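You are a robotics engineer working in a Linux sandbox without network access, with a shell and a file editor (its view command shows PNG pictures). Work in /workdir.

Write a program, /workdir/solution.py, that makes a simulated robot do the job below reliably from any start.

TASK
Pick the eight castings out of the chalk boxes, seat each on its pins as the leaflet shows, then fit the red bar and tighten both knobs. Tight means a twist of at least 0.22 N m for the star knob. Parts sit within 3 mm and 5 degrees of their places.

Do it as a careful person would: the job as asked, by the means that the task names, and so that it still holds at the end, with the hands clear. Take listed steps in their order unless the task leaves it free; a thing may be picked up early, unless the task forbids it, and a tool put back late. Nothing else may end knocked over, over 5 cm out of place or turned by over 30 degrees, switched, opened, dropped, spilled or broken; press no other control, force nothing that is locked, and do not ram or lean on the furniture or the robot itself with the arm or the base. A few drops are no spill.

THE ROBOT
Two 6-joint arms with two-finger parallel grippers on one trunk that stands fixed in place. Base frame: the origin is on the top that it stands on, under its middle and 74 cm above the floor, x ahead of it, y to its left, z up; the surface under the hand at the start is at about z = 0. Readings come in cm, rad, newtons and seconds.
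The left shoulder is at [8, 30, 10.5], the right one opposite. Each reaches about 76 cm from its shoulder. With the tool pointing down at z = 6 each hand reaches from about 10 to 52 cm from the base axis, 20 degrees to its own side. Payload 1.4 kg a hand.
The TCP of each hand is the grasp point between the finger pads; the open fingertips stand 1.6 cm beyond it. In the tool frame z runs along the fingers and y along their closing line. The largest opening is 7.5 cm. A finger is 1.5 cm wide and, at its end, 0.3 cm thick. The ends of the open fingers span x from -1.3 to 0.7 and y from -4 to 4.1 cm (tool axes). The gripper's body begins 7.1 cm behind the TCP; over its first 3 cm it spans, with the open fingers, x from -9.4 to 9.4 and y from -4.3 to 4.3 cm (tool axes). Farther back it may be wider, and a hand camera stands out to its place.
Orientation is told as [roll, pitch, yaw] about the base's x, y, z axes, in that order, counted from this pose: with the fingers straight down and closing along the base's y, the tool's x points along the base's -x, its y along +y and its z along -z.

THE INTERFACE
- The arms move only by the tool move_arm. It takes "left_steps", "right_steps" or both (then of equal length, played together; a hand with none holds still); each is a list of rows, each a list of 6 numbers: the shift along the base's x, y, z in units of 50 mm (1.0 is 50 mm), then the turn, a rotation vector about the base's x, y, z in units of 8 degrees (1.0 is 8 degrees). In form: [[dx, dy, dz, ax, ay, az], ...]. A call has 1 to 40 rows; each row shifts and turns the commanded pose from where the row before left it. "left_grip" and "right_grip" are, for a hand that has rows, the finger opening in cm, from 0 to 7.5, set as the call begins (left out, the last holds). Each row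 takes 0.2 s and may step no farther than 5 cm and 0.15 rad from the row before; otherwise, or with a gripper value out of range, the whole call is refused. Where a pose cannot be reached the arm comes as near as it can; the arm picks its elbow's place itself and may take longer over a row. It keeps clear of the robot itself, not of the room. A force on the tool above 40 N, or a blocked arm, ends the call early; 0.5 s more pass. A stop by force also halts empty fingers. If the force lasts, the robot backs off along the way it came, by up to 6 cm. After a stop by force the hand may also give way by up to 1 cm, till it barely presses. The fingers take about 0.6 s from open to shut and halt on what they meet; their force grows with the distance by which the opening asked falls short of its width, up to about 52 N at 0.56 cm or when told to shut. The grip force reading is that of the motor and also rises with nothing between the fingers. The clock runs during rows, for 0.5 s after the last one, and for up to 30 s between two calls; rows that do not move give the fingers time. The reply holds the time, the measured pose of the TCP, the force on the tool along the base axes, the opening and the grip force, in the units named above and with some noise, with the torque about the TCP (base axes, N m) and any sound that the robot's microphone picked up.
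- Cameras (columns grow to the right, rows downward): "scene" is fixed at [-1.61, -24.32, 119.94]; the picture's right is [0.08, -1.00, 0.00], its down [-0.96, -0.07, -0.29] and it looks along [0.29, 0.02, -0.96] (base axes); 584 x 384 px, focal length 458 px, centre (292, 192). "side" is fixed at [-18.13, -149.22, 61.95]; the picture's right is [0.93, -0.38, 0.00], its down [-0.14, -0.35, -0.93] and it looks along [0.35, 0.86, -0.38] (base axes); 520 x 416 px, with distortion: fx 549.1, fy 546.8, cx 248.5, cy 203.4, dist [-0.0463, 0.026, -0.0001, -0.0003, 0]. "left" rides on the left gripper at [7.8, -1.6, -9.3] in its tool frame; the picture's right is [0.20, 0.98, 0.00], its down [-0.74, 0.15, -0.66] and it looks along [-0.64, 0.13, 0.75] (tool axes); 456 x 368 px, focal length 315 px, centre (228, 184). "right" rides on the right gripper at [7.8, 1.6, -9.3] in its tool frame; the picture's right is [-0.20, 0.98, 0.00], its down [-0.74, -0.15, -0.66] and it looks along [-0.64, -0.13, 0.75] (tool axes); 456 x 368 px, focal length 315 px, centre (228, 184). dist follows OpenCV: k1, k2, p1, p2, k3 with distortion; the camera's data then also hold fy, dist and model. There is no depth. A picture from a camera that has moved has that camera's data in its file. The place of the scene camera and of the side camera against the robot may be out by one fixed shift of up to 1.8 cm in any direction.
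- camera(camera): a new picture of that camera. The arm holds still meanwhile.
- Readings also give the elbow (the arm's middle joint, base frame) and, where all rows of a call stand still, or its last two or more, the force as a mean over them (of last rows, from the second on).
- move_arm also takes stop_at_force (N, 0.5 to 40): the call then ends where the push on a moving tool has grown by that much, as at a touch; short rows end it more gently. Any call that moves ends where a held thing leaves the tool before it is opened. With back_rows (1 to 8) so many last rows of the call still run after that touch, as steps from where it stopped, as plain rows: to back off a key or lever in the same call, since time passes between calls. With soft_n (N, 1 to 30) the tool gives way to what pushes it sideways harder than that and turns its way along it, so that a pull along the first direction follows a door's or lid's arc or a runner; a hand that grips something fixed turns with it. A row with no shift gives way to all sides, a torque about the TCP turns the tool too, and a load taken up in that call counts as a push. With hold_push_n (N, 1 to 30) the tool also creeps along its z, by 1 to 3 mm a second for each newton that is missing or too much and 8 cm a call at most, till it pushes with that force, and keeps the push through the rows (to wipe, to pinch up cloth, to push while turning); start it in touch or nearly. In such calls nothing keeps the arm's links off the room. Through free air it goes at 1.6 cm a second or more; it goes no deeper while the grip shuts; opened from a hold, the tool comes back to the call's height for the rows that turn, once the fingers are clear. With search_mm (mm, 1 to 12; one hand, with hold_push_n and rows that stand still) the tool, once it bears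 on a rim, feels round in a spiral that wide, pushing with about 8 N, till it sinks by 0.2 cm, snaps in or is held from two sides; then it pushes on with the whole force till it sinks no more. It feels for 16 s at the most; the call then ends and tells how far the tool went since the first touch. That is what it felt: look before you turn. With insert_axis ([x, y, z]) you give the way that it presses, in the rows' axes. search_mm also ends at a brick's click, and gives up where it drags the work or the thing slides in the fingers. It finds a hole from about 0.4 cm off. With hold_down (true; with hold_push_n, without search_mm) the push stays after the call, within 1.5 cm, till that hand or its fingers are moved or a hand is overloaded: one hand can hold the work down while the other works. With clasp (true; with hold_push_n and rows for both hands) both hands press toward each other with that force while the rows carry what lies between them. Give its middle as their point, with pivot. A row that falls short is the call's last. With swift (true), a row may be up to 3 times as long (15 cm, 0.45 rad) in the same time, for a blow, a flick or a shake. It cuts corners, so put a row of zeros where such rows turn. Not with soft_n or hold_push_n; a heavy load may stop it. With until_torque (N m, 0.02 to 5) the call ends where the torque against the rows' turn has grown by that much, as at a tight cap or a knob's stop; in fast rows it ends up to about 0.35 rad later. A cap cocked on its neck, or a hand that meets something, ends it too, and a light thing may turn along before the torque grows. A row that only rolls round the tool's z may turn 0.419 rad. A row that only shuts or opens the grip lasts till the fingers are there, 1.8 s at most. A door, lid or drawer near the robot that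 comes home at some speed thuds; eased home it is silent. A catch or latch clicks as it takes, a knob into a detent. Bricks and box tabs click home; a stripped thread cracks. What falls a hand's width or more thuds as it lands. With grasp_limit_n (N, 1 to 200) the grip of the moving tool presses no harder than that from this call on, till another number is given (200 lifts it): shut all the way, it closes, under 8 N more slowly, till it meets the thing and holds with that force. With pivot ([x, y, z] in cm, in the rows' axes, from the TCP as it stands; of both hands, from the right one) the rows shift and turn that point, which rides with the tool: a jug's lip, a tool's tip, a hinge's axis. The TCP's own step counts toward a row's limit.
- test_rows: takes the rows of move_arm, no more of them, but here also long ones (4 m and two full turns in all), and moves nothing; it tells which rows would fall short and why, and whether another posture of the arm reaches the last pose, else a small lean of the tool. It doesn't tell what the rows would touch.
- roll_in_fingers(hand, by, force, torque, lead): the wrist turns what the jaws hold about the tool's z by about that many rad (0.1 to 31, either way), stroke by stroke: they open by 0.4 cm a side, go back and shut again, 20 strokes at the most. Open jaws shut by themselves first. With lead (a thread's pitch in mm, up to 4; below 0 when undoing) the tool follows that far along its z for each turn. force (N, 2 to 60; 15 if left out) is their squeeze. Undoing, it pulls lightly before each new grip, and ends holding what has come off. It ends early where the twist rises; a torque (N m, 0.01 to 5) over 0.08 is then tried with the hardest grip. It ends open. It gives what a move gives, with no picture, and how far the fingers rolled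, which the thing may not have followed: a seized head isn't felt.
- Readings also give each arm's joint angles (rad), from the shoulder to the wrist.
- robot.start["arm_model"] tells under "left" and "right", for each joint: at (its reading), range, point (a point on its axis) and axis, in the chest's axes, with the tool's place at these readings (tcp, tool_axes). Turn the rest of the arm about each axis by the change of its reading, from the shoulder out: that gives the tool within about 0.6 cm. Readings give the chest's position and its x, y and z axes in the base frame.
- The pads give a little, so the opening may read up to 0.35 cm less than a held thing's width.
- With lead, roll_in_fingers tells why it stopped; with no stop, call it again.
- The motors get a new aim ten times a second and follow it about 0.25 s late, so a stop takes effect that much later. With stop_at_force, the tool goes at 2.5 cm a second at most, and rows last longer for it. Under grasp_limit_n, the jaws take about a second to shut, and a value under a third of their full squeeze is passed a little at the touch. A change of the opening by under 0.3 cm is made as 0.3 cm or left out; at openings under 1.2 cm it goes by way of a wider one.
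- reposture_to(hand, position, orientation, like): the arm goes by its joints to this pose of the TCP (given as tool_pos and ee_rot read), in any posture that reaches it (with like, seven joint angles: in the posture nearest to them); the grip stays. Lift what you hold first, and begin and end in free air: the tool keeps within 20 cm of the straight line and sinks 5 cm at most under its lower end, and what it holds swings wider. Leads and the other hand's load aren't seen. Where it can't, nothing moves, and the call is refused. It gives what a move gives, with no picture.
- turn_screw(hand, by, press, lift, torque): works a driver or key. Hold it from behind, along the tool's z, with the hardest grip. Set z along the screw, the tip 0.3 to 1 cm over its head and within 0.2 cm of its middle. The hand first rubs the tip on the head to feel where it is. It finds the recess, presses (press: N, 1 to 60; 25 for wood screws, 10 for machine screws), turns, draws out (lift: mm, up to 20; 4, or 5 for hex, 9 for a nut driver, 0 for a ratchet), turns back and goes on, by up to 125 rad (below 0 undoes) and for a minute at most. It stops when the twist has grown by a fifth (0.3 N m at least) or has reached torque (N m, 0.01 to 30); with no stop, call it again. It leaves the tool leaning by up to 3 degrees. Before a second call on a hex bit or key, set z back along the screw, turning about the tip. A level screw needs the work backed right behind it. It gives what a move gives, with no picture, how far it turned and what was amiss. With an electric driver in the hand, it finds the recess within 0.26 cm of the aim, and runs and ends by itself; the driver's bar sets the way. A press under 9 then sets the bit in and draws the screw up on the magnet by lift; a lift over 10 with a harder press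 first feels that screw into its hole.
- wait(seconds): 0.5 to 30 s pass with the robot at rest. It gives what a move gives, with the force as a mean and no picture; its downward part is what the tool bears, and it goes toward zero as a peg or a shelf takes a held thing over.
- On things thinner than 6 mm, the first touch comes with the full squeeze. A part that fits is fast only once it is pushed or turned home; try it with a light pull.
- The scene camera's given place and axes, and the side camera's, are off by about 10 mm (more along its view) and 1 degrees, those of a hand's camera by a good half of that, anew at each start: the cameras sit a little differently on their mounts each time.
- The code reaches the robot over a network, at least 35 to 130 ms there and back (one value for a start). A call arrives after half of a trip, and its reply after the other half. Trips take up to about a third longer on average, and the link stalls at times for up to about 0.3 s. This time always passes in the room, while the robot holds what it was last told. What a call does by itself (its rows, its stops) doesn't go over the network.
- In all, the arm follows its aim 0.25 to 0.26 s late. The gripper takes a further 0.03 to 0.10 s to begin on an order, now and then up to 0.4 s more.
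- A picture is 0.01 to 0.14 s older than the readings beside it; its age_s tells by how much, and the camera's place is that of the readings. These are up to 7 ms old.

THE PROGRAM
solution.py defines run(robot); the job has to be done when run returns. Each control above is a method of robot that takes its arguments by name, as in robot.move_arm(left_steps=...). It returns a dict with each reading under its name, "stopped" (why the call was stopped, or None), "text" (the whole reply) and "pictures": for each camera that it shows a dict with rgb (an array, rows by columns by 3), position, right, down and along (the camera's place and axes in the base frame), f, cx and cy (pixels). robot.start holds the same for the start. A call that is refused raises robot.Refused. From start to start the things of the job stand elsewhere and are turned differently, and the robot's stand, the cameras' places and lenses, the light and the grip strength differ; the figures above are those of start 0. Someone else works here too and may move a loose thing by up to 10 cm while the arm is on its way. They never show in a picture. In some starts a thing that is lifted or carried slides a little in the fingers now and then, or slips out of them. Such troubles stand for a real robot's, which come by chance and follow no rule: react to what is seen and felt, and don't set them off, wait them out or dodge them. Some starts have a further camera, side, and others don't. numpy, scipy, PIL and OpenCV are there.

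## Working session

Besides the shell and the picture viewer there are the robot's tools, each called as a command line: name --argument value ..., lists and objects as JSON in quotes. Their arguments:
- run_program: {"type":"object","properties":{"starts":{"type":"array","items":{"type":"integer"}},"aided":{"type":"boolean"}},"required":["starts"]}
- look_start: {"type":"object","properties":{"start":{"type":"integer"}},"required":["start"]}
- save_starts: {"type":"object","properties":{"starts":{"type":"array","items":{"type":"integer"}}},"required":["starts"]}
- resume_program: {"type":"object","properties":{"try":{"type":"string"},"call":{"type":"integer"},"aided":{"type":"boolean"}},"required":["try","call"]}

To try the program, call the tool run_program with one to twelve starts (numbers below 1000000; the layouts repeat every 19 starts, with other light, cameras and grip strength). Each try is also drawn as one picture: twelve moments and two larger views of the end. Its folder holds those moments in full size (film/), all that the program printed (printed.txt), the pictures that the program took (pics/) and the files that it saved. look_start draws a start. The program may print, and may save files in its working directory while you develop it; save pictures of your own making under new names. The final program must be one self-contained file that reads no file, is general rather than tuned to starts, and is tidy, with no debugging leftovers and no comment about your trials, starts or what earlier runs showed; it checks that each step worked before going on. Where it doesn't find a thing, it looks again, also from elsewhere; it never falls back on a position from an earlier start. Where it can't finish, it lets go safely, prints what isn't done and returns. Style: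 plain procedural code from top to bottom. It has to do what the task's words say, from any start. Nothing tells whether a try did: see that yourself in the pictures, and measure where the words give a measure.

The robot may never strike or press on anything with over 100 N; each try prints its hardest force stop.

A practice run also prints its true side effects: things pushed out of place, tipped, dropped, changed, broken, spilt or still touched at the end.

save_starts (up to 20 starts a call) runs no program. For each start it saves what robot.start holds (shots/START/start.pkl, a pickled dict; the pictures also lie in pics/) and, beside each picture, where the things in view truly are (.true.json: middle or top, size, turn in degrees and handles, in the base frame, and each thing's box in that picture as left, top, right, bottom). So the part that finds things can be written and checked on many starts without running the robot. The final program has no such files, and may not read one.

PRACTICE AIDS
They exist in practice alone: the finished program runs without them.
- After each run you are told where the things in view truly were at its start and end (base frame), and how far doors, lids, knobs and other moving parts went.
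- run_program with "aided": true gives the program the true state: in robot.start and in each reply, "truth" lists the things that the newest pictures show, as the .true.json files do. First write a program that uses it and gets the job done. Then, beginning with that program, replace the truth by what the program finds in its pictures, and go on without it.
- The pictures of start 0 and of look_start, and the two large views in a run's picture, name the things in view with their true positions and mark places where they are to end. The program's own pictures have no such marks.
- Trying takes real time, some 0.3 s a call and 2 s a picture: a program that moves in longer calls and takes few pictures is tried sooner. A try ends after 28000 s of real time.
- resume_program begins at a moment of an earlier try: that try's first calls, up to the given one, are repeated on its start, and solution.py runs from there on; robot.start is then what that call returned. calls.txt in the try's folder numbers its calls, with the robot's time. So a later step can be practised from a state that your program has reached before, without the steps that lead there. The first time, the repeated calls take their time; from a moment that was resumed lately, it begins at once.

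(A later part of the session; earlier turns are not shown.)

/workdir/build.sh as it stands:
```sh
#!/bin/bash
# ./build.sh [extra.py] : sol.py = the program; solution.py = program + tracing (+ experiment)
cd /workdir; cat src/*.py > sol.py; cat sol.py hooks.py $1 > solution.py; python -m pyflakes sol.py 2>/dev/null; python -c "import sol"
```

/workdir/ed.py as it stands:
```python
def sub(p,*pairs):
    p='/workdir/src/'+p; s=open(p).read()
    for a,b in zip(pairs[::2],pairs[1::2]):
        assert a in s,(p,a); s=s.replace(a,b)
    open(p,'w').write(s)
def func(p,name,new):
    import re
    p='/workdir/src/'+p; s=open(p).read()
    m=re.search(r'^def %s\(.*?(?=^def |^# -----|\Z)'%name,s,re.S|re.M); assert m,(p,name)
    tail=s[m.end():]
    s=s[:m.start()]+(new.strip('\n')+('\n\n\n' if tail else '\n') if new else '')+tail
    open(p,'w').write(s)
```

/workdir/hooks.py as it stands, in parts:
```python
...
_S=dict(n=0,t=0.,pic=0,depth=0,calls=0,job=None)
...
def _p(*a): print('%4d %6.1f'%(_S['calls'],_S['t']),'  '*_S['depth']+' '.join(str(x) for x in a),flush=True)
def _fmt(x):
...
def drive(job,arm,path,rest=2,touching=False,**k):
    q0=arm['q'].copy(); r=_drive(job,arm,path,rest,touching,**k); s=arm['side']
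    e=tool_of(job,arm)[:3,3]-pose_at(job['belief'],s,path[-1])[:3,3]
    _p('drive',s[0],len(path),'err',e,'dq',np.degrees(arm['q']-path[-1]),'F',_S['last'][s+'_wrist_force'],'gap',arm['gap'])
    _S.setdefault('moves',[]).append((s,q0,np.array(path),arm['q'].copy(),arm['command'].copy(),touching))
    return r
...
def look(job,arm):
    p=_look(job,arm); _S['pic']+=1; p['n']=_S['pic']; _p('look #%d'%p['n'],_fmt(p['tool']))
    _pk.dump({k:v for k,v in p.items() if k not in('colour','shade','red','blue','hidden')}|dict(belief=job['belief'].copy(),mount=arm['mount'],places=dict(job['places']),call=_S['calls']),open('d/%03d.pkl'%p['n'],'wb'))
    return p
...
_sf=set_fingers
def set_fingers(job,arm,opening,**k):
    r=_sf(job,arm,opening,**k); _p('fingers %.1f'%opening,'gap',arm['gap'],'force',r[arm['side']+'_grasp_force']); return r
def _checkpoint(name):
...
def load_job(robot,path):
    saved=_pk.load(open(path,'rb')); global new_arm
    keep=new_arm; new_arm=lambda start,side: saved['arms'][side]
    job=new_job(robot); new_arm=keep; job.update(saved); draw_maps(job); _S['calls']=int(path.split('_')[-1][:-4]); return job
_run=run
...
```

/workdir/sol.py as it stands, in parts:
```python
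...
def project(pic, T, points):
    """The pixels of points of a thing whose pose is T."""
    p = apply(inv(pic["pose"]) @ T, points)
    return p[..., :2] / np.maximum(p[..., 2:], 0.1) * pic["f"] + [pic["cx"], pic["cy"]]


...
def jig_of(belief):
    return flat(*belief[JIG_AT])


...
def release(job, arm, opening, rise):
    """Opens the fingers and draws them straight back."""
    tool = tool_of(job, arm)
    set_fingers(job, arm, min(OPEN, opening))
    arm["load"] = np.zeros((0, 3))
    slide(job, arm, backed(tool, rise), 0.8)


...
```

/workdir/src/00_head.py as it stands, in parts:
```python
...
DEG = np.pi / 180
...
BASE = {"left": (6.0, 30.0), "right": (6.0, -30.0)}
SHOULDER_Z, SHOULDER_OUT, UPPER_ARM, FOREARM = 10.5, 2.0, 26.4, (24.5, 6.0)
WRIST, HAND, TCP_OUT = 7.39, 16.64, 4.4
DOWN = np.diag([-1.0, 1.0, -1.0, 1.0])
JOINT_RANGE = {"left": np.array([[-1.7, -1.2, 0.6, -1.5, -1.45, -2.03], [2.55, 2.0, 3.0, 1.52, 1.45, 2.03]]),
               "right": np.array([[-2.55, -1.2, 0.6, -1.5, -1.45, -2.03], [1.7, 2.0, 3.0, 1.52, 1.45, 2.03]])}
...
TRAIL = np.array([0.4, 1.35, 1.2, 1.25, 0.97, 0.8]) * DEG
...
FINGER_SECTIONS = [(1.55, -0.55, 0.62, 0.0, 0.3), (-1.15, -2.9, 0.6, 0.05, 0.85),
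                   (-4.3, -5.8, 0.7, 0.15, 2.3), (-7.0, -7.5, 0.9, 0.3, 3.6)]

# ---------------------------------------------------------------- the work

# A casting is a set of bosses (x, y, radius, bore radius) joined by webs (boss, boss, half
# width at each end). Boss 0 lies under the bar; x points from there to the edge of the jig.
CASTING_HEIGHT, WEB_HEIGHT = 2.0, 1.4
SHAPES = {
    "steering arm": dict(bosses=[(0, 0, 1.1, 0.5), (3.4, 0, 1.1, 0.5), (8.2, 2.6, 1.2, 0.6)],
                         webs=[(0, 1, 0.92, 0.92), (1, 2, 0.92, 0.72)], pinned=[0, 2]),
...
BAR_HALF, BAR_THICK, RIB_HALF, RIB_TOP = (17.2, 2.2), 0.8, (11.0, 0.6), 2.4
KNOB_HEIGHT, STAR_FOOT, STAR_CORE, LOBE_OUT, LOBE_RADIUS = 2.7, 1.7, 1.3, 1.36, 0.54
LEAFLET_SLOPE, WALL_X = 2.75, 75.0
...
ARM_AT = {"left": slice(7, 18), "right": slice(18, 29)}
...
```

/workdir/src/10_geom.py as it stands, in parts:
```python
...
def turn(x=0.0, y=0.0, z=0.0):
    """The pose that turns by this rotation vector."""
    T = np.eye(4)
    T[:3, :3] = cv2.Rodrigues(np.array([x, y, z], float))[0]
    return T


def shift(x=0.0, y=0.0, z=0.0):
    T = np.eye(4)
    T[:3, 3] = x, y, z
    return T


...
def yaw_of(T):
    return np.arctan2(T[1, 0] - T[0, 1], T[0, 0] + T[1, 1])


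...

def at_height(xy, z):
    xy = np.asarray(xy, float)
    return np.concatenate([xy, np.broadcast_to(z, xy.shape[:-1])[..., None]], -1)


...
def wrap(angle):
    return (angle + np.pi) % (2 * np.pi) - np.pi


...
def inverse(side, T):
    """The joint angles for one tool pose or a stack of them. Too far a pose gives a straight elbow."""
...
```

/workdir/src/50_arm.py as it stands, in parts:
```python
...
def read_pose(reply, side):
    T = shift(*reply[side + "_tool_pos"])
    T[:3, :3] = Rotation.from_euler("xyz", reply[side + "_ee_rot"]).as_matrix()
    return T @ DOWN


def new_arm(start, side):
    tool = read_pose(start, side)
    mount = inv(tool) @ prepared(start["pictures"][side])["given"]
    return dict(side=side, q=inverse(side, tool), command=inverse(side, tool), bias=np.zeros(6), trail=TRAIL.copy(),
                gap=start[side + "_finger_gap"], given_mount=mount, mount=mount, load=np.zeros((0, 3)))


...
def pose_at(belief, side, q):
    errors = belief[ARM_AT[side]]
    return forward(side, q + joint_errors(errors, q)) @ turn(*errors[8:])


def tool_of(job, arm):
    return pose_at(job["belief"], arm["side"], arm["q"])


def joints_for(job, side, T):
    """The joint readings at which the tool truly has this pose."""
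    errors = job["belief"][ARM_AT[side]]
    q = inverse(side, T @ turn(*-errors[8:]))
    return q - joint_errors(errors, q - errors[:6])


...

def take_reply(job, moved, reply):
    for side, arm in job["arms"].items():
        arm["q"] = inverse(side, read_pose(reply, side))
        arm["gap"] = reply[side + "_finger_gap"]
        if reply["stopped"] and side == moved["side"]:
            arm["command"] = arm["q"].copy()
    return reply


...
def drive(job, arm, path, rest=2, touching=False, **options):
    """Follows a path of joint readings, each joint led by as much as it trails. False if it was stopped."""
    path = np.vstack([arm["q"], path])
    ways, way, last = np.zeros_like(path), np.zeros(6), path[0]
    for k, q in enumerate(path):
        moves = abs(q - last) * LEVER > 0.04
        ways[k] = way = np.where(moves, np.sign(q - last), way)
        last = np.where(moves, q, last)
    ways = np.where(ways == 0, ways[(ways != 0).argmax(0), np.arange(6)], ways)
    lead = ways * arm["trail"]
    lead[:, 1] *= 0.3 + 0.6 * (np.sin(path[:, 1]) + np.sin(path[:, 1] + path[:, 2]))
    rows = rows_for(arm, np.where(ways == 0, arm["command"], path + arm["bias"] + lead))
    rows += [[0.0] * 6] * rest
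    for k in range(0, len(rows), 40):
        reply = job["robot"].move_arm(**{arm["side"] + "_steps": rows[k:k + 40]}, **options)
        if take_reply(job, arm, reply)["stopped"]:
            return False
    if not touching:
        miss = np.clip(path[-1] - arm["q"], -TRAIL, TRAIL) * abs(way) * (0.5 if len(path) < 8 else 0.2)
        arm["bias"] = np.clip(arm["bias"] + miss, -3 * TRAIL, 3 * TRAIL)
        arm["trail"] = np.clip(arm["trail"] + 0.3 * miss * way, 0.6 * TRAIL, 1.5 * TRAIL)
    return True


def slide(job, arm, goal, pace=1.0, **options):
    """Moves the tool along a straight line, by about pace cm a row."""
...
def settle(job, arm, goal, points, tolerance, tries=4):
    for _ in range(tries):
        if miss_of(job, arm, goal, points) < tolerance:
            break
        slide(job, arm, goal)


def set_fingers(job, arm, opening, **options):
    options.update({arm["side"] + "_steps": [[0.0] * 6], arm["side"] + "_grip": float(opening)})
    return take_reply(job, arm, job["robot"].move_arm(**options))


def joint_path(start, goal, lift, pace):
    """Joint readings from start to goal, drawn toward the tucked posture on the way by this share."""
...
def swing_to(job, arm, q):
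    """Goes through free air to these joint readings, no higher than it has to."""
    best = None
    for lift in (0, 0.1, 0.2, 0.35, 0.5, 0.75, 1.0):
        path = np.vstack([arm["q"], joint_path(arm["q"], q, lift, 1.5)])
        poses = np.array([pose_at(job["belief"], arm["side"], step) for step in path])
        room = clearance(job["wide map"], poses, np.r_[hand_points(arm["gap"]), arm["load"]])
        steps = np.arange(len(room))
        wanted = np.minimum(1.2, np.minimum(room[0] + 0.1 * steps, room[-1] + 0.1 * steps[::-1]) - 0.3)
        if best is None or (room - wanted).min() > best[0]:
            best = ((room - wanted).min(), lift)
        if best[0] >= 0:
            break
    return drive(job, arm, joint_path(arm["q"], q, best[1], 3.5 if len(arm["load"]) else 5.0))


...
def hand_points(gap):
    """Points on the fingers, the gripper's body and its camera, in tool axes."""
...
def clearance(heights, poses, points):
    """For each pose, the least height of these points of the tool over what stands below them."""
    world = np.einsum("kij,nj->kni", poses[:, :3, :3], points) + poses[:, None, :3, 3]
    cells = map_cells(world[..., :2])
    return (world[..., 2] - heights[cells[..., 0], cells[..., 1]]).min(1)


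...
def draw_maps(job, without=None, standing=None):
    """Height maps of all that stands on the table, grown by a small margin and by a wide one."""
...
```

View /workdir/v/a.png

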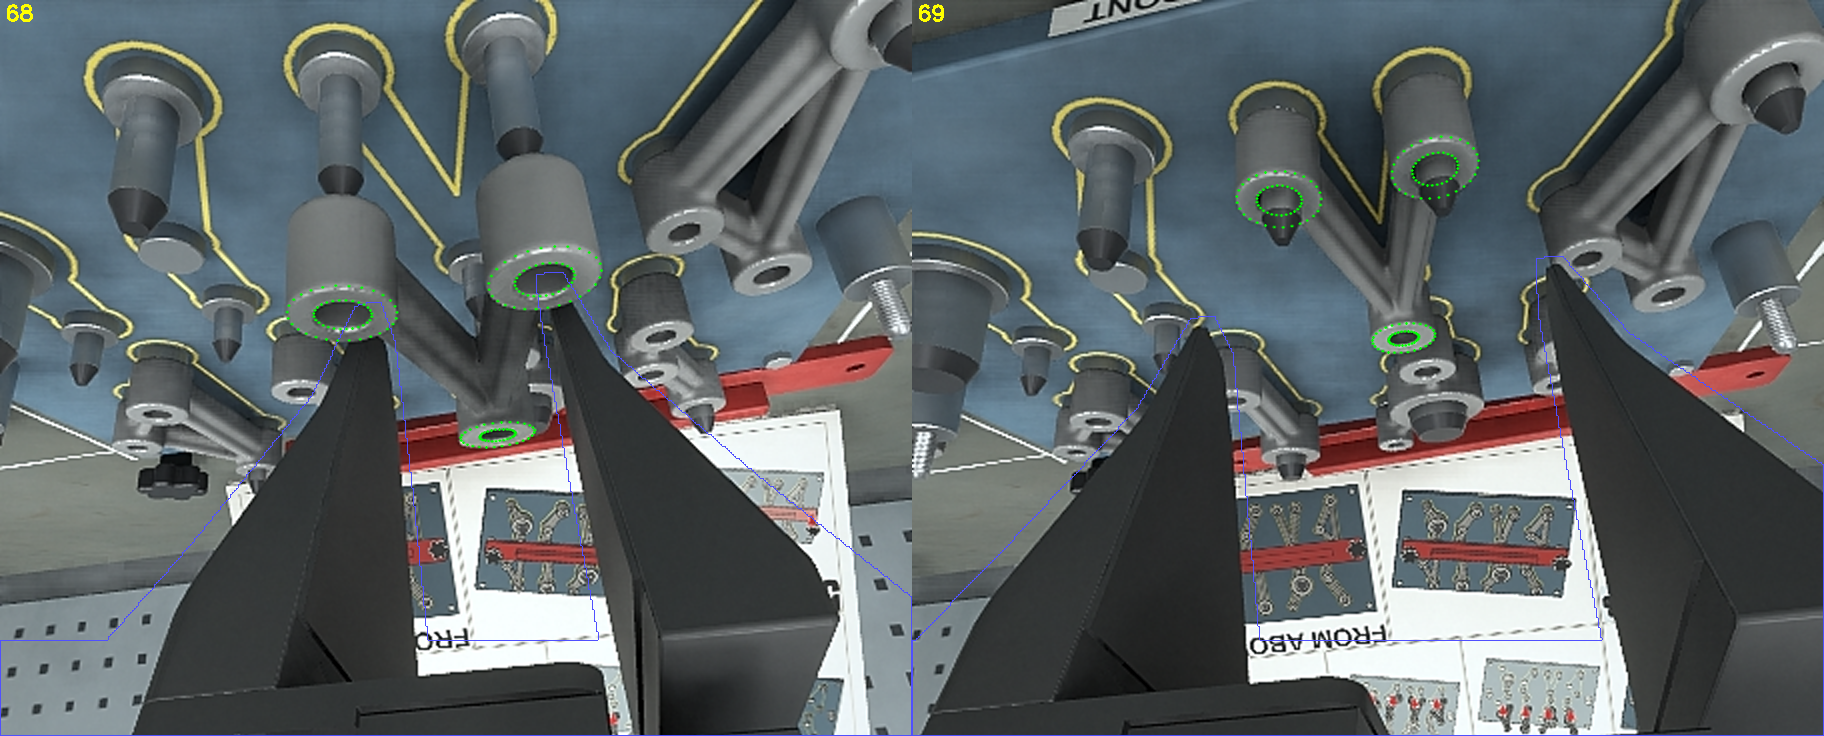

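```bash
cd /workdir && cat > e1.py <<'E'
from ed import *
sub('00_head.py',
'KNOB_HEIGHT, STAR_FOOT, STAR_CORE, LOBE_OUT, LOBE_RADIUS = 2.7, 1.7, 1.3, 1.36, 0.54',
'''KNOB_HEIGHT, STAR_FOOT, STAR_CORE, LOBE_OUT, LOBE_RADIUS = 2.7, 1.57, 1.39, 1.376, 0.53
# A knob drops this far onto its stud before the thread takes; it is turned on to TIGHT (N m).
LEAD_IN, PITCH, TIGHT = 0.35, 0.125, 0.45''',
'''                   (-4.3, -5.8, 0.7, 0.15, 2.3), (-7.0, -7.5, 0.9, 0.3, 3.6)]
''','''                   (-4.3, -5.8, 0.7, 0.15, 2.3), (-7.0, -7.5, 0.9, 0.3, 3.6)]
# The arms refuse poses at which one of these balls (x, y, z, radius in tool axes) meets the robot's
# body, taken as upright rounded boxes: x, y, half length, half width, height, rounding.
GUARDS = np.array([(x, way * y, z, radius) for way in (-1, 1) for x, y, z, radius in
                   [(0.3, 4.9, -2.8, 1.3), (-0.5, 3.4, -4.8, 3.3), (-4.8, 0.6, -7.4, 6.9), (-4.8, 6.2, -5.6, 1.3),
                    (8.9, 2.0, -9.4, 2.0)]])
BODY = [(6, 30, 0, 0, 10.65, 5.8), (6, 30, 4.0, 11.8, 3.7, 0), (6, -30, 0, 0, 10.65, 5.8), (6, -30, 4.0, 11.8, 3.7, 0),
        (0, 0, 0, 0, 100, 4.0)]
''')
func('10_geom.py','forward','''
def hinge(axis, angles):
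    """A stack of poses that turn about the x, y or z axis (0, 1, 2)."""
    T = np.tile(np.eye(4), np.shape(angles) + (1, 1))
    i, j = (axis + 1) % 3, (axis + 2) % 3
    T[..., i, i] = T[..., j, j] = np.cos(angles)
    T[..., j, i], T[..., i, j] = np.sin(angles), -np.sin(angles)
    return T


def forward(side, q):
    """The tool's pose at joint angles (azimuth, shoulder, elbow, pitch, yaw, roll), or a stack of such."""
    azimuth, shoulder, elbow, pitch, yaw, roll = np.moveaxis(q, -1, 0)
    return (shift(*BASE[side], SHOULDER_Z) @ hinge(2, azimuth) @ shift(SHOULDER_OUT) @ hinge(1, shoulder)
            @ shift(z=UPPER_ARM) @ hinge(1, elbow - np.pi / 2) @ shift(FOREARM[0], 0, FOREARM[1])
            @ hinge(1, pitch - np.pi / 2) @ shift(z=-WRIST) @ hinge(0, yaw) @ shift(z=-HAND)
            @ hinge(2, roll) @ shift(-TCP_OUT) @ DOWN)
''')
sub('10_geom.py','''def at_height(''','''def apply_each(poses, points):
    return np.swapaxes(poses[..., :3, :3] @ points.T + poses[..., :3, 3:], -1, -2)


def at_height(''')
sub('40_find.py','''    world = np.einsum("kij,nj->kni", poses[:, :3, :3], points) + poses[:, None, :3, 3]
    pixels = project(pic, np.eye(4), world)''','''    pixels = project(pic, np.eye(4), apply_each(poses, points))''')
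sub('50_arm.py','''    world = np.einsum("kij,nj->kni", poses[:, :3, :3], points) + poses[:, None, :3, 3]''','''    world = apply_each(poses, points)''',
'''gap=start[side + "_finger_gap"], given_mount=mount, mount=mount, load=np.zeros((0, 3)))''',
'''gap=start[side + "_finger_gap"], given_mount=mount, mount=mount, load=np.zeros((0, 3)), in_step=True)''')
func('50_arm.py','leeway','''
def body_gap(side, q):
    """How far the hand stays from the robot's own body at a stack of joint readings."""
    balls, gaps = apply_each(forward(side, q), GUARDS[:, :3]), []
    for x, y, *half, rounding in BODY:
        beyond = abs(balls - [x, y, 0]) - half
        gaps.append(norm(np.maximum(beyond, 0), axis=-1) + np.minimum(beyond.max(-1), 0) - rounding - GUARDS[:, 3])
    return np.min(gaps, (0, -1))


def leeway(job, side, poses):
    """How far the joints stay from their limits at these poses, in rad; nearness to the body counts alike."""
    q, (low, high) = joints_for(job, side, poses), JOINT_RANGE[side]
    bend = q[..., 2] + job["belief"][ARM_AT[side]][2] - low[2]
    room = np.minimum((np.minimum(q - low, high - q) - TRAIL).min(-1), bend)
    near = (room > -0.1) & (poses[..., 0, 3] < 26)
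    room[near] = np.minimum(room[near], 0.05 * (body_gap(side, q[near]) - 0.5))
    return room
''')
func('50_arm.py','take_reply','''
def send(job, arm, rows, **options):
    """One call of move_arm. False if it ended early, which leaves the arm's command about where the arm is."""
    reply = job["robot"].move_arm(**{arm["side"] + "_steps": rows}, **options)
    for side, each in job["arms"].items():
        each["q"] = inverse(side, read_pose(reply, side))
        each["gap"], each["twist"] = reply[side + "_finger_gap"], reply[side + "_torque"][2]
    if reply["stopped"] or "out of reach" in reply["text"]:
        arm["command"], arm["in_step"] = arm["q"].copy(), False
        return False
    return True


def get_in_step(job, arm):
    """Gives the arm its command outright, as rows only add to a command that an early end left unknown."""
    pose = forward(arm["side"], arm["command"]) @ DOWN
    try:
        job["robot"].reposture_to(hand=arm["side"], position=pose[:3, 3].tolist(),
                                  orientation=Rotation.from_matrix(pose[:3, :3]).as_euler("xyz").tolist())
    except job["robot"].Refused:
        return
    arm["in_step"] = send(job, arm, [[0.0] * 6])
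''')
sub('50_arm.py','''    for k in range(0, len(rows), 40):
        reply = job["robot"].move_arm(**{arm["side"] + "_steps": rows[k:k + 40]}, **options)
        if take_reply(job, arm, reply)["stopped"]:
            return False
''','''    if not all(send(job, arm, rows[k:k + 40], **options) for k in range(0, len(rows), 40)):
        return False
''','np.clip(arm["bias"] + miss, -3 * TRAIL, 3 * TRAIL)','np.clip(0.9 * arm["bias"] + miss, -1.3 * TRAIL, 1.3 * TRAIL)',
'''def set_fingers(job, arm, opening, **options):
    options.update({arm["side"] + "_steps": [[0.0] * 6], arm["side"] + "_grip": float(opening)})
    return take_reply(job, arm, job["robot"].move_arm(**options))
''','''def set_fingers(job, arm, opening):
    send(job, arm, [[0.0] * 6], **{arm["side"] + "_grip": float(opening)})
''',
'''        poses = np.array([pose_at(job["belief"], arm["side"], step) for step in path])
        room = clearance(job["wide map"], poses, np.r_[hand_points(arm["gap"]), arm["load"]])
''','''        poses = pose_at(job["belief"], arm["side"], path)
        room = clearance(job["wide map"], poses, np.r_[hand_points(arm["gap"]), arm["load"]])
        room = np.minimum(room, body_gap(arm["side"], path) - 1.0)
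''',
'''    return drive(job, arm, joint_path(arm["q"], q, best[1], 3.5 if len(arm["load"]) else 5.0))
''','''    arrived = drive(job, arm, joint_path(arm["q"], q, best[1], 3.5 if len(arm["load"]) else 5.0))
    if arrived and not arm["in_step"]:
        get_in_step(job, arm)
    return arrived
''')
E
python e1.py
python - <<'E'
s=open('/workdir/hooks.py').read()
s=s.replace("""    r=_sf(job,arm,opening,**k); _p('fingers %.1f'%opening,'gap',arm['gap'],'force',r[arm['side']+'_grasp_force']); return r""","""    _sf(job,arm,opening,**k); _p('fingers %.1f'%opening,'gap',arm['gap'],'force',_S['last'][arm['side']+'_grasp_force'])""")
s=s.replace("""'F',_S['last'][s+'_wrist_force'],'gap',arm['gap'])""","""'F',_S['last'][s+'_wrist_force'],'Mz',_S['last'][s+'_torque'][2],'gap',arm['gap'])""")
s=s.replace("""job.update(saved); draw_maps(job); _S['calls']""","""job.update(saved); [a.setdefault('in_step',True) for a in job['arms'].values()]; draw_maps(job); _S['calls']""")
open('/workdir/hooks.py','w').write(s)
E
cat > x2.py <<'E'
def _truth(r,word):
    return [(t['name'],t.get('centre'),t.get('yaw'),t.get('tilt')) for t in r.get('truth',[]) if word in t['name']]
def experiment(robot):
    s10=_os.getcwd().endswith('start10')
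    job=load_job(robot,'/workdir/runs/008_start10/d/job_178.pkl' if s10 else '/workdir/runs/008_start8/d/job_165.pkl')
    arm=job['arms'][job['side']]; side=arm['side']; name='right knob' if s10 else 'left knob'; model=job['models'][name]
    arm['bias']*=0
    grip=model['grips'][(model['leans']==0)&~model['rough']][0]
    stud=jig_of(job['belief'])@model['nest']
    def where():
        pic=look(job,arm); _p('KNOB',_truth(_S['last'],'knob'),'q5 %.2f'%arm['q'][5],'tool',_fmt(inv(stud)@pic['tool']))
    def path(a0,a1,z0,z1,pace=7.5):
        n=int(abs(a1-a0)/(pace*DEG))+1
        return joints_for(job,side,stud@hinge(2,np.linspace(a0,a1,n+1)[1:])@np.array([shift(z=z) for z in np.linspace(z0,z1,n+1)[1:]])@grip)
    yaw=yaw_of(inv(stud)@tool_of(job,arm)@inv(grip)); z=model['entry']-LEAD_IN
    offs=np.arange(-40,41)*5*DEG
    ok=leeway(job,side,stud@shift(z=z)@hinge(2,yaw+offs)@grip)>.03; _p('range',np.degrees(offs[ok][[0,-1]]),ok.astype(int).tolist())
    q5=np.unwrap(joints_for(job,side,stud@shift(z=z)@hinge(2,yaw+offs)@grip)[:,5]); _p(q5[::10].tolist())
    lo=yaw-90*DEG; hi=yaw+90*DEG
    drive(job,arm,path(yaw,lo,z-.3,z-.3),touching=True,until_torque=TIGHT); where()
    t0=tool_of(job,arm); slide(job,arm,shift(z=1.2)@t0,.4,touching=True); _p('PULL',(tool_of(job,arm)-t0)[:3,3]); where()
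    slide(job,arm,shift(z=-.3)@t0,.4,touching=True); where()
    a=lo
    for k in range(18):
        set_fingers(job,arm,5.8)
        n=np.floor((hi-a)/(60*DEG)+.2); b=a+n*60*DEG
        drive(job,arm,path(a,b,z,z)); settle(job,arm,stud@shift(z=z)@turn(z=b)@grip,np.zeros((1,3)),.25,1); where()
        set_fingers(job,arm,0)
        z1=max(z-(b-lo)/(2*np.pi)*PITCH,0)
        done=drive(job,arm,path(b,lo,z,z1),touching=True,until_torque=TIGHT)
        a=yaw+wrap(yaw_of(inv(stud)@tool_of(job,arm)@inv(grip))-yaw); z=z1
        _p('STROKE',k,done,'turned',(b-a)/DEG,'z',z,_S['last'][side+'_torque'])
        if not done: break
    where()
    for tq in ((.3,.45,.45) if s10 else (.3,.45,.7,1.0)):
        set_fingers(job,arm,5.8)
        n=np.round((yaw+30*DEG-a)/(60*DEG)); b=a+n*60*DEG
        drive(job,arm,path(a,b+1e-3,z,z)); where(); set_fingers(job,arm,0)
        done=drive(job,arm,path(b,b-60*DEG,z,z,2.),touching=True,until_torque=tq)
        a=yaw+wrap(yaw_of(inv(stud)@tool_of(job,arm)@inv(grip))-yaw)
        _p('FINAL',tq,done,'turned',(b-a)/DEG,_S['last'][side+'_torque']); where()
    release(job,arm,6,5); get_in_step(job,arm)
    for d in ((1,0,1),(-1,0,-1),(0,1,0)): slide(job,arm,shift(*np.array(d)*2)@tool_of(job,arm))
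    where()
E
./build.sh x2.py
```

```text
(no output)
```

resume_program --try "008_start10" --call 178 --aided true

```text
start 10: the program ran to its end; ended at 371 s after 39 calls; force stops 0; side effects: none; picture: runs/009_start10/film.png
truly, at the start (base frame, cm): left-hand steering arm middle [46.4, -68.1, 1.0], turned 18.0 degrees; right-hand hub carrier middle [28.6, 11.3, 1.0], turned -111.0 degrees; drop link middle [16.4, 2.1, 1.0], turned 173.0 degrees; right-hand caliper bracket middle [11.0, -47.9, 1.0], turned 141.0 degrees; left-hand caliper bracket middle [27.2, -2.0, 1.0], turned 145.0 degrees; wishbone middle [30.0, -55.9, 1.0], turned -117.0 degrees; right-hand steering arm middle [38.6, 25.4, 1.0], turned -177.0 degrees; left-hand hub carrier middle [16.7, -67.1, 1.0], turned 99.0 degrees; keeper bar middle [49.8, -35.8, 1.2], turned -91.0 degrees; star knob middle [50.0, -3.4, 1.4], turned -148.0 degrees; star knob middle [24.9, -46.4, 1.4], turned -97.0 degrees; calculator middle [66.5, 31.0, 1.0], turned -102.0 degrees
truly, at the end (base frame, cm): left-hand steering arm middle [46.4, -68.1, 1.0], turned 18.0 degrees; right-hand hub carrier middle [28.6, 11.3, 1.0], turned -111.0 degrees; drop link middle [16.4, 2.1, 1.0], turned 173.0 degrees; right-hand caliper bracket middle [11.0, -47.9, 1.0], turned 141.0 degrees; left-hand caliper bracket middle [27.2, -2.0, 1.0], turned 145.0 degrees; wishbone middle [30.0, -55.9, 1.0], turned -117.0 degrees; right-hand steering arm middle [38.6, 25.4, 1.0], turned -177.0 degrees; left-hand hub carrier middle [16.7, -67.1, 1.0], turned 99.0 degrees; keeper bar middle [32.0, -25.1, 5.0], turned 90.0 degrees; star knob middle [32.0, -9.2, 6.7], turned -77.0 degrees; star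 knob middle [32.0, -40.8, 6.6], turned -63.0 degrees; pin jig leaflet middle [64.3, -25.7, 13.3], turned -91.0 degrees
351.8 drive r 9 err [ 0.3  -0.02 -0.18] dq [ 0.27  0.38 -0.11 -0.53  0.12  1.12] F [4.0, -1.5, 1.3] Mz -0.05 gap 5.81
 206  351.8 look #10 <32.62 -41.04 7.32 yaw -0.8 tilt 0.3>
 206  351.8 KNOB [('star knob', [32.0, -9.2, 6.7], -77.0, 0), ('star knob', [32.0, -40.8, 6.7], -5.0, 0)] q5 0.30 tool <0.30 -0.03 3.10 yaw -0.7 tilt 0.3>
 207  353.4 fingers 0.0 gap 3.35 force 54.1
 208  360.9 drive r 30 err [ 0.17 -0.17 -0.2 ] dq [ 0.17  0.29  0.03 -0.8  -0.17  1.7 ] F [3.1, -2.5, 0.2] Mz 0.07 gap 3.35
 208  360.9 FINAL 0.45 True turned 58.12154766405933 [0.05, 0.03, 0.07]
 209  360.9 look #11 <32.42 -41.24 7.28 yaw -60.4 tilt 0.5>
 209  360.9 KNOB [('star knob', [32.0, -9.2, 6.7], -77.0, 0), ('star knob', [32.0, -40.8, 6.6], -63.0, 0)] q5 -0.60 tool <0.10 -0.24 3.06 yaw -60.3 tilt 0.5>
 210  361.9 fingers 6.0 gap 6.04 force 0.0
 211  364.5 drive r 7 err [ 0.26 -0.1  -0.03] dq [ 0.2   0.14 -0.2  -0.56 -0.02  0.98] F [0.2, 0.3, -2.3] Mz -0.03 gap 6.04
 212  365.3 reposture_to {'hand': 'right', 'position': [31.87460878944857, -41.27780766263489, 14.01030599840675], 'orientation': [-0.004566660527393629, -0.009551256226552729, -1.0852612158392407]} time_s: 365.3 | left_tool_pos: [18.17, 54.46, 18.93] | left_ee_rot: [0.003, -0.231, 1.075] | left_wrist_force: [0.5, 0.5, -1.0] | left_torque: [-0.02, 0.0, 0.0] | left_finger_gap: 7.49 | left_grasp_force: 0.1 | left_joint angles: [-1.107, -0.01, 0.0, 1.562, 1.36, 1.566, -0.031] | left_elbow: [6.82, 31.6, 36.91] | right_tool_pos: [32.2, -41.02, 12.79] | right_ee_rot: [-0.003, 0.021, -1.07] | right_wrist_force: [1.0, -0.7, -0.2] | right_torque: [0.01, -0.06, 0.03] | right_finger_gap: 6.04 | right_grasp_force: 0.1 | right_joint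 angles: [-0.489, 0.199, 0.0, 1.599, 1.363, 1.562, 0.581] | right_elbow: [12.4, -33.39, 36.39] | chest position: [0.0, -0.01, 10.49] | chest axes: [[1.0, 0.0, 0.0], [0.0, 1.0, 0.0], [0.0, 0.0, 1.0]]
 214  367.8 drive r 3 err [-0.02 -0.11 -0.08] dq [-0.13  0.03  0.13 -0.13 -0.21 -0.39] F [-3.4, 1.5, -1.4] Mz 0.04 gap 6.04
 215  369.6 drive r 3 err [-0.26  0.14  0.01] dq [-0.03  0.15 -0.07  0.84 -0.04 -0.41] F [3.8, -1.5, 2.2] Mz -0.05 gap 6.04
 216  371.1 drive r 2 err [-0.05 -0.01 -0.04] dq [-0.08  0.1   0.02  0.09  0.05  0.08] F [3.0, -2.6, 1.3] Mz 0.07 gap 6.04
 217  371.1 look #12 <32.06 -39.41 12.16 yaw -60.6 tilt 0.4>
 217  371.1 KNOB [('star knob', [32.0, -9.2, 6.7], -77.0, 0), ('star knob', [32.0, -40.8, 6.6], -63.0, 0)] q5 -0.65 tool <-0.26 1.60 7.94 yaw -60.5 tilt 0.4>
 217  371.1 END real 145
```

```bash
cd /workdir && cut -c1-215 runs/009_start10/printed.txt | sed "s/('star knob', \[32.0, -9.2, 6.7\], -77.0, 0), //" | head -60
```

```text
 178    0.0 range [-125.  110.] [0, 0, 0, 0, 0, 0, 0, 0, 0, 0, 0, 0, 0, 0, 0, 1, 1, 1, 1, 1, 1, 1, 1, 1, 1, 1, 1, 1, 1, 1, 1, 1, 1, 1, 1, 1, 1, 1, 1, 1, 1, 1, 1, 1, 1, 1, 1, 1, 1, 1, 1, 1, 1, 1, 1, 1, 1, 1, 1, 1, 1,
 178    0.0 [2.891775957922819, 3.9120492844997, 4.826911913022993, 5.6335962761066405, 6.392301499347979, 7.162461637109117, 8.005202506002808, 8.969610218672978, 9.996856501015523]
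 179  303.5 drive r 13 err [0.14 0.22 0.57] dq [ 0.22 -0.77 -0.41  0.39  0.61  0.87] F [2.7, 0.1, 4.6] Mz 0.08 gap 3.39
 180  303.5 look #1 <32.32 -40.85 7.84 yaw -102.6 tilt 1.1>
 180  303.5 KNOB [('star knob', [32.0, -40.8, 6.7], 136.0, 0)] q5 -1.27 tool <0.00 0.15 3.62 yaw -102.4 tilt 1.1>
 181  305.5 drive r 4 err [ 0.05  0.18 -1.09] dq [ 0.3   0.6   1.88 -2.09  0.05 -0.66] F [-0.9, 4.3, -14.3] Mz 0.12 gap 3.39
 181  305.5 PULL [0.05 0.18 0.11]
 182  305.5 look #2 <32.21 -40.75 7.93 yaw -102.9 tilt 0.9>
 182  305.5 KNOB [('star knob', [32.0, -40.8, 6.7], 136.0, 0)] q5 -1.28 tool <-0.11 0.26 3.70 yaw -102.7 tilt 0.9>
 183  307.2 drive r 2 err [0.12 0.05 0.29] dq [ 0.1   0.2  -0.86  0.86  0.16 -0.23] F [2.7, 0.4, 7.7] Mz -0.01 gap 3.39
 184  307.2 look #3 <32.30 -40.86 7.78 yaw -102.7 tilt 1.1>
 184  307.2 KNOB [('star knob', [32.0, -40.8, 6.7], 136.0, 0)] q5 -1.27 tool <-0.02 0.15 3.56 yaw -102.5 tilt 1.1>
 185  308.2 fingers 5.8 gap 5.77 force 0.1
 186  314.4 drive r 25 err [-0.32 -0.14 -0.16] dq [-0.4   0.07  0.3   0.22 -0.06  0.06] F [3.2, -1.2, 0.5] Mz -0.03 gap 5.77
 187  315.7 drive r 1 err [-0.2  -0.07 -0.1 ] dq [-0.12  0.06  0.19  0.17 -0.18  0.07] F [0.3, 0.5, -1.3] Mz -0.06 gap 5.77
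 188  315.7 look #4 <32.09 -40.97 7.46 yaw 76.4 tilt 0.5>
 188  315.7 KNOB [('star knob', [32.0, -40.8, 6.7], 136.0, 0)] q5 1.54 tool <-0.23 0.04 3.23 yaw 76.5 tilt 0.5>
 189  317.2 fingers 0.0 gap 3.39 force 53.9
 190  319.1 STOPPED stopped in row 5 (right hand): the torque grew by the amount asked; the commanded pose is now the measured one
 190  319.1 TEXT stopped in row 5 (right hand): the torque grew by the amount asked; the commanded pose is now the measured one
 190  319.1 drive r 25 err [ 0.02 -0.14 -0.08] dq [ 16.82   0.7   -0.59  -0.34  -0.78 139.51] F [-0.9, 1.2, 0.2] Mz -0.06 gap 3.39
 190  319.1 STROKE 0 False turned 23.66853635876627 z 0.6874999999999999 [-0.29, -0.42, -0.06]
 191  319.1 look #5 <32.29 -41.10 7.43 yaw 52.7 tilt 0.1>
 191  319.1 KNOB [('star knob', [32.0, -40.8, 6.7], 112.0, 0)] q5 1.15 tool <-0.03 -0.10 3.21 yaw 52.9 tilt 0.1>
 192  320.1 fingers 5.8 gap 5.81 force 0.1
 193  323.1 drive r 8 err [ 0.21  0.02 -0.05] dq [ 0.27 -0.02  0.06 -0.43  0.33  1.86] F [-2.7, 0.7, -1.3] Mz 0.06 gap 5.81
 194  323.1 look #6 <32.51 -41.02 7.43 yaw -5.0 tilt 0.5>
 194  323.1 KNOB [('star knob', [32.0, -40.8, 6.7], 112.0, 0)] q5 0.24 tool <0.19 -0.01 3.21 yaw -4.9 tilt 0.5>
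 195  324.6 fingers 0.0 gap 3.43 force 54.3
 196  331.9 drive r 31 err [ 0.17 -0.2  -0.09] dq [ 0.15  0.02  0.05 -0.9  -0.15  2.17] F [3.5, -1.2, 0.8] Mz 0.1 gap 3.39
 196  331.9 FINAL 0.3 True turned 57.67169861581472 [-0.18, 0.05, 0.1]
 197  331.9 look #7 <32.41 -41.26 7.39 yaw -64.9 tilt 0.9>
 197  331.9 KNOB [('star knob', [32.0, -40.8, 6.7], 54.0, 0)] q5 -0.67 tool <0.10 -0.26 3.17 yaw -64.8 tilt 0.9>
 198  333.0 fingers 5.8 gap 5.81 force 0.2
 199  335.9 drive r 9 err [ 0.09 -0.03 -0.16] dq [ 0.16  0.02  0.31 -0.51  0.12  1.54] F [4.2, -1.3, 0.6] Mz -0.01 gap 5.81
 200  335.9 look #8 <32.38 -41.06 7.31 yaw -3.1 tilt 0.2>
 200  335.9 KNOB [('star knob', [32.0, -40.8, 6.7], 54.0, 0)] q5 0.27 tool <0.07 -0.05 3.09 yaw -3.0 tilt 0.2>
 201  337.5 fingers 0.0 gap 3.39 force 53.8
 202  347.8 drive r 30 err [ 0.07  0.06 -0.2 ] dq [ 0.29  0.59 -0.2  -0.2   0.28  2.31] F [0.8, -3.4, -0.2] Mz 0.1 gap 3.39
 202  347.8 FINAL 0.45 True turned 57.40523753718887 [0.2, -0.45, 0.1]
 203  347.8 look #9 <32.29 -41.03 7.29 yaw -62.4 tilt 0.4>
 203  347.8 KNOB [('star knob', [32.0, -40.8, 6.7], -5.0, 0)] q5 -0.63 tool <-0.03 -0.02 3.06 yaw -62.2 tilt 0.4>
 204  348.9 fingers 5.8 gap 5.81 force 0.0
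 205  351.8 drive r 9 err [ 0.3  -0.02 -0.18] dq [ 0.27  0.38 -0.11 -0.53  0.12  1.12] F [4.0, -1.5, 1.3] Mz -0.05 gap 5.81
 206  351.8 look #10 <32.62 -41.04 7.32 yaw -0.8 tilt 0.3>
 206  351.8 KNOB [('star knob', [32.0, -40.8, 6.7], -5.0, 0)] q5 0.30 tool <0.30 -0.03 3.10 yaw -0.7 tilt 0.3>
 207  353.4 fingers 0.0 gap 3.35 force 54.1
 208  360.9 drive r 30 err [ 0.17 -0.17 -0.2 ] dq [ 0.17  0.29  0.03 -0.8  -0.17  1.7 ] F [3.1, -2.5, 0.2] Mz 0.07 gap 3.35
 208  360.9 FINAL 0.45 True turned 58.12154766405933 [0.05, 0.03, 0.07]
 209  360.9 look #11 <32.42 -41.24 7.28 yaw -60.4 tilt 0.5>
 209  360.9 KNOB [('star knob', [32.0, -40.8, 6.6], -63.0, 0)] q5 -0.60 tool <0.10 -0.24 3.06 yaw -60.3 tilt 0.5>
 210  361.9 fingers 6.0 gap 6.04 force 0.0
 211  364.5 drive r 7 err [ 0.26 -0.1  -0.03] dq [ 0.2   0.14 -0.2  -0.56 -0.02  0.98] F [0.2, 0.3, -2.3] Mz -0.03 gap 6.04
 212  365.3 reposture_to {'hand': 'right', 'position': [31.87460878944857, -41.27780766263489, 14.01030599840675], 'orientation': [-0.004566660527393629, -0.009551256226552729, -1.0852612158392407]} time_s: 365.3 | 
 214  367.8 drive r 3 err [-0.02 -0.11 -0.08] dq [-0.13  0.03  0.13 -0.13 -0.21 -0.39] F [-3.4, 1.5, -1.4] Mz 0.04 gap 6.04
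 215  369.6 drive r 3 err [-0.26  0.14  0.01] dq [-0.03  0.15 -0.07  0.84 -0.04 -0.41] F [3.8, -1.5, 2.2] Mz -0.05 gap 6.04
 216  371.1 drive r 2 err [-0.05 -0.01 -0.04] dq [-0.08  0.1   0.02  0.09  0.05  0.08] F [3.0, -2.6, 1.3] Mz 0.07 gap 6.04
 217  371.1 look #12 <32.06 -39.41 12.16 yaw -60.6 tilt 0.4>
 217  371.1 KNOB [('star knob', [32.0, -40.8, 6.6], -63.0, 0)] q5 -0.65 tool <-0.26 1.60 7.94 yaw -60.5 tilt 0.4>
 217  371.1 END real 145
```

```bash
cd /workdir && python - <<'E'
s=open('x2.py').read()
s=s[:s.index("    offs=np.arange")]+'''    lo=yaw-90*DEG; hi=yaw+90*DEG
    now=lambda: yaw+wrap(yaw_of(inv(stud)@tool_of(job,arm)@inv(grip))-yaw)
    drive(job,arm,path(yaw,lo,z-.1,z-.1),touching=True); total=90*DEG; a=now()
    tight=False
    for k in range(18):
        set_fingers(job,arm,5.8)
        n=np.floor((hi-a)/(60*DEG)+.2); b=a+n*60*DEG
        drive(job,arm,path(a,b,z,z)); where()
        set_fingers(job,arm,0); a=b
        z1=max(z-(b-lo)/(2*np.pi)*PITCH,0)
        for j in range(6):
            done=drive(job,arm,path(a,lo,z,z1),touching=True,until_torque=.3 if k%2 else .45)
            total+=a-now(); a=now()
            _p('STROKE',k,done,'total',total/2/np.pi,'z',z,_S['last'][side+'_torque'])
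            if done or a-lo<10*DEG: break
            drive(job,arm,path(a,a-5*DEG,z,z),touching=True)
            total+=a-now(); a=now()
            if arm['twist']>.25: tight=True; break
        z=z1
        if tight: break
    where()
    set_fingers(job,arm,5.8)
    n=np.round((yaw+30*DEG-a)/(60*DEG)); b=a+n*60*DEG
    drive(job,arm,path(a,b+1e-3,z,z)); get_in_step(job,arm); where(); set_fingers(job,arm,0)
    for j in range(1,25):
        drive(job,arm,path(b-(j-1)*3*DEG,b-j*3*DEG,z,z),touching=True,rest=3); _p('STEP',j*3,(b-now())/DEG,_S['last'][side+'_torque'],[v for k,v in _S['last'].items() if 'mean' in k])
        if j%3==0: where()
        if arm['twist']>1.1: break
    where()
    release(job,arm,6,5); where()
'''
open('x2.py','w').write(s)
E
./build.sh x2.py
```

```text
(no output)
```

resume_program --try "008_start10" --call 178 --aided true

```text
start 10: the program ran to its end; ended at 551 s after 108 calls; force stops 0; side effects: none; picture: runs/010_start10/film.png
truly, at the start (base frame, cm): left-hand steering arm middle [46.4, -68.1, 1.0], turned 18.0 degrees; right-hand hub carrier middle [28.6, 11.3, 1.0], turned -111.0 degrees; drop link middle [16.4, 2.1, 1.0], turned 173.0 degrees; right-hand caliper bracket middle [11.0, -47.9, 1.0], turned 141.0 degrees; left-hand caliper bracket middle [27.2, -2.0, 1.0], turned 145.0 degrees; wishbone middle [30.0, -55.9, 1.0], turned -117.0 degrees; right-hand steering arm middle [38.6, 25.4, 1.0], turned -177.0 degrees; left-hand hub carrier middle [16.7, -67.1, 1.0], turned 99.0 degrees; keeper bar middle [49.8, -35.8, 1.2], turned -91.0 degrees; star knob middle [50.0, -3.4, 1.4], turned -148.0 degrees; star knob middle [24.9, -46.4, 1.4], turned -97.0 degrees; calculator middle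 [66.5, 31.0, 1.0], turned -102.0 degrees
truly, at the end (base frame, cm): left-hand steering arm middle [46.4, -68.1, 1.0], turned 18.0 degrees; right-hand hub carrier middle [28.6, 11.3, 1.0], turned -111.0 degrees; drop link middle [16.4, 2.1, 1.0], turned 173.0 degrees; right-hand caliper bracket middle [11.0, -47.9, 1.0], turned 141.0 degrees; left-hand caliper bracket middle [27.2, -2.0, 1.0], turned 145.0 degrees; wishbone middle [30.0, -55.9, 1.0], turned -117.0 degrees; right-hand steering arm middle [38.6, 25.4, 1.0], turned -177.0 degrees; left-hand hub carrier middle [16.7, -67.1, 1.0], turned 99.0 degrees; keeper bar middle [32.0, -25.1, 5.0], turned 90.0 degrees; star knob middle [32.0, -9.2, 6.7], turned -77.0 degrees; star knob middle [32.0, -40.8, 6.0], turned 154.0 degrees; pin jig leaflet middle [64.3, -25.7, 13.3], turned -91.0 degrees; hub nut middle [25.0, 94.5, 0.7], turned -80.0 degrees
me_s: 540.6 | left_tool_pos: [18.17, 54.47, 18.93] | left_ee_rot: [0.001, -0.23, 1.075] | left_wrist_force: [-0.2, -0.2, -0.5] | left_torque: [-0.03, -0.02, -0.01] | left_finger_gap: 7.49 | left_grasp_force: 0.2 | left_joint angles: [-1.107, -0.009, 0.0, 1.562, 1.36, 1.566, -0.031] | left_elbow: [6.78, 31.6, 36.9] | right_tool_pos: [31.93, -40.61, 7.21] | right_ee_rot: [0.025, 0.016, 0.485] | right_wrist_force: [3.6, -1.1, 0.3] | right_torque: [-0.05, 0.05, -0.04] | right_finger_gap: 5.77 | right_grasp_force: 0.1 | right_joint angles: [-0.283, 0.192, 0.0, 1.829, 1.148, 1.566, -0.766] | right_elbow: [12.8, -32.01, 36.41] | chest position: [0.0, -0.01, 10.49] | chest axes: [[1.0, 0.0, 0.0], [0.0, 1.0, 0.0], [0.0, 0.0, 1.0]]
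 277  541.4 look #15 <32.33 -40.87 6.72 yaw 29.5 tilt 0.2>
 277  541.4 KNOB [('star knob', [32.0, -9.2, 6.7], -77.0, 0), ('star knob', [32.0, -40.8, 6.0], 155.0, 0)] q5 0.77 tool <0.01 0.14 2.49 yaw 29.7 tilt 0.2>
 278  542.9 fingers 0.0 gap 3.39 force 53.4
 279  544.5 drive r 1 err [-0.09 -0.1  -0.08] dq [ 0.05  0.18  0.05  0.27 -0.18  1.63] F [-4.9, 2.6, -0.7] Mz 0.49 gap 3.39
 279  544.5 STEP 3 1.3196391101553224 [-0.18, -0.22, 0.49] [[0.08, -0.04, 0.19], [-4.95, 1.75, 0.33]]
 280  546.0 drive r 1 err [ 0.02 -0.09 -0.1 ] dq [ 0.29 -0.1   0.39 -0.02  0.02  4.11] F [-6.0, 0.8, 1.2] Mz 0.75 gap 3.39
 280  546.0 STEP 6 1.6001745499769133 [0.11, -0.09, 0.75] [[0.13, -0.03, 0.0], [-5.83, 1.79, 0.04]]
 281  547.6 drive r 1 err [-0.06 -0.04 -0.08] dq [0.57 0.06 0.25 0.65 0.08 6.31] F [-4.5, -1.2, 0.6] Mz 1.14 gap 3.39
 281  547.6 STEP 9 2.1281293550313514 [0.27, -0.14, 1.14] [[-0.01, 0.05, 0.25], [-4.9, 0.54, -0.08]]
 282  547.6 look #16 <32.25 -41.03 6.71 yaw 28.6 tilt 1.0>
 282  547.6 KNOB [('star knob', [32.0, -9.2, 6.7], -77.0, 0), ('star knob', [32.0, -40.8, 6.0], 154.0, 0)] q5 0.76 tool <-0.07 -0.02 2.49 yaw 28.8 tilt 1.0>
 283  547.6 look #17 <32.25 -41.03 6.71 yaw 28.6 tilt 1.0>
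 283  547.6 KNOB [('star knob', [32.0, -9.2, 6.7], -77.0, 0), ('star knob', [32.0, -40.8, 6.0], 154.0, 0)] q5 0.76 tool <-0.06 -0.02 2.49 yaw 28.8 tilt 1.0>
 284  548.7 fingers 6.0 gap 6.01 force 0.1
 285  551.2 drive r 7 err [ 0.07 -0.02 -0.2 ] dq [-0.14  0.11  0.29 -0.57  0.13 -0.66] F [-0.2, -0.3, -3.1] Mz -0.03 gap 6.01
 286  551.2 look #18 <32.42 -41.05 11.46 yaw 27.8 tilt 0.9>
 286  551.2 KNOB [('star knob', [32.0, -9.2, 6.7], -77.0, 0), ('star knob', [32.0, -40.8, 6.0], 154.0, 0)] q5 0.75 tool <0.10 -0.04 7.24 yaw 28.0 tilt 0.9>
 286  551.2 END real 538
```

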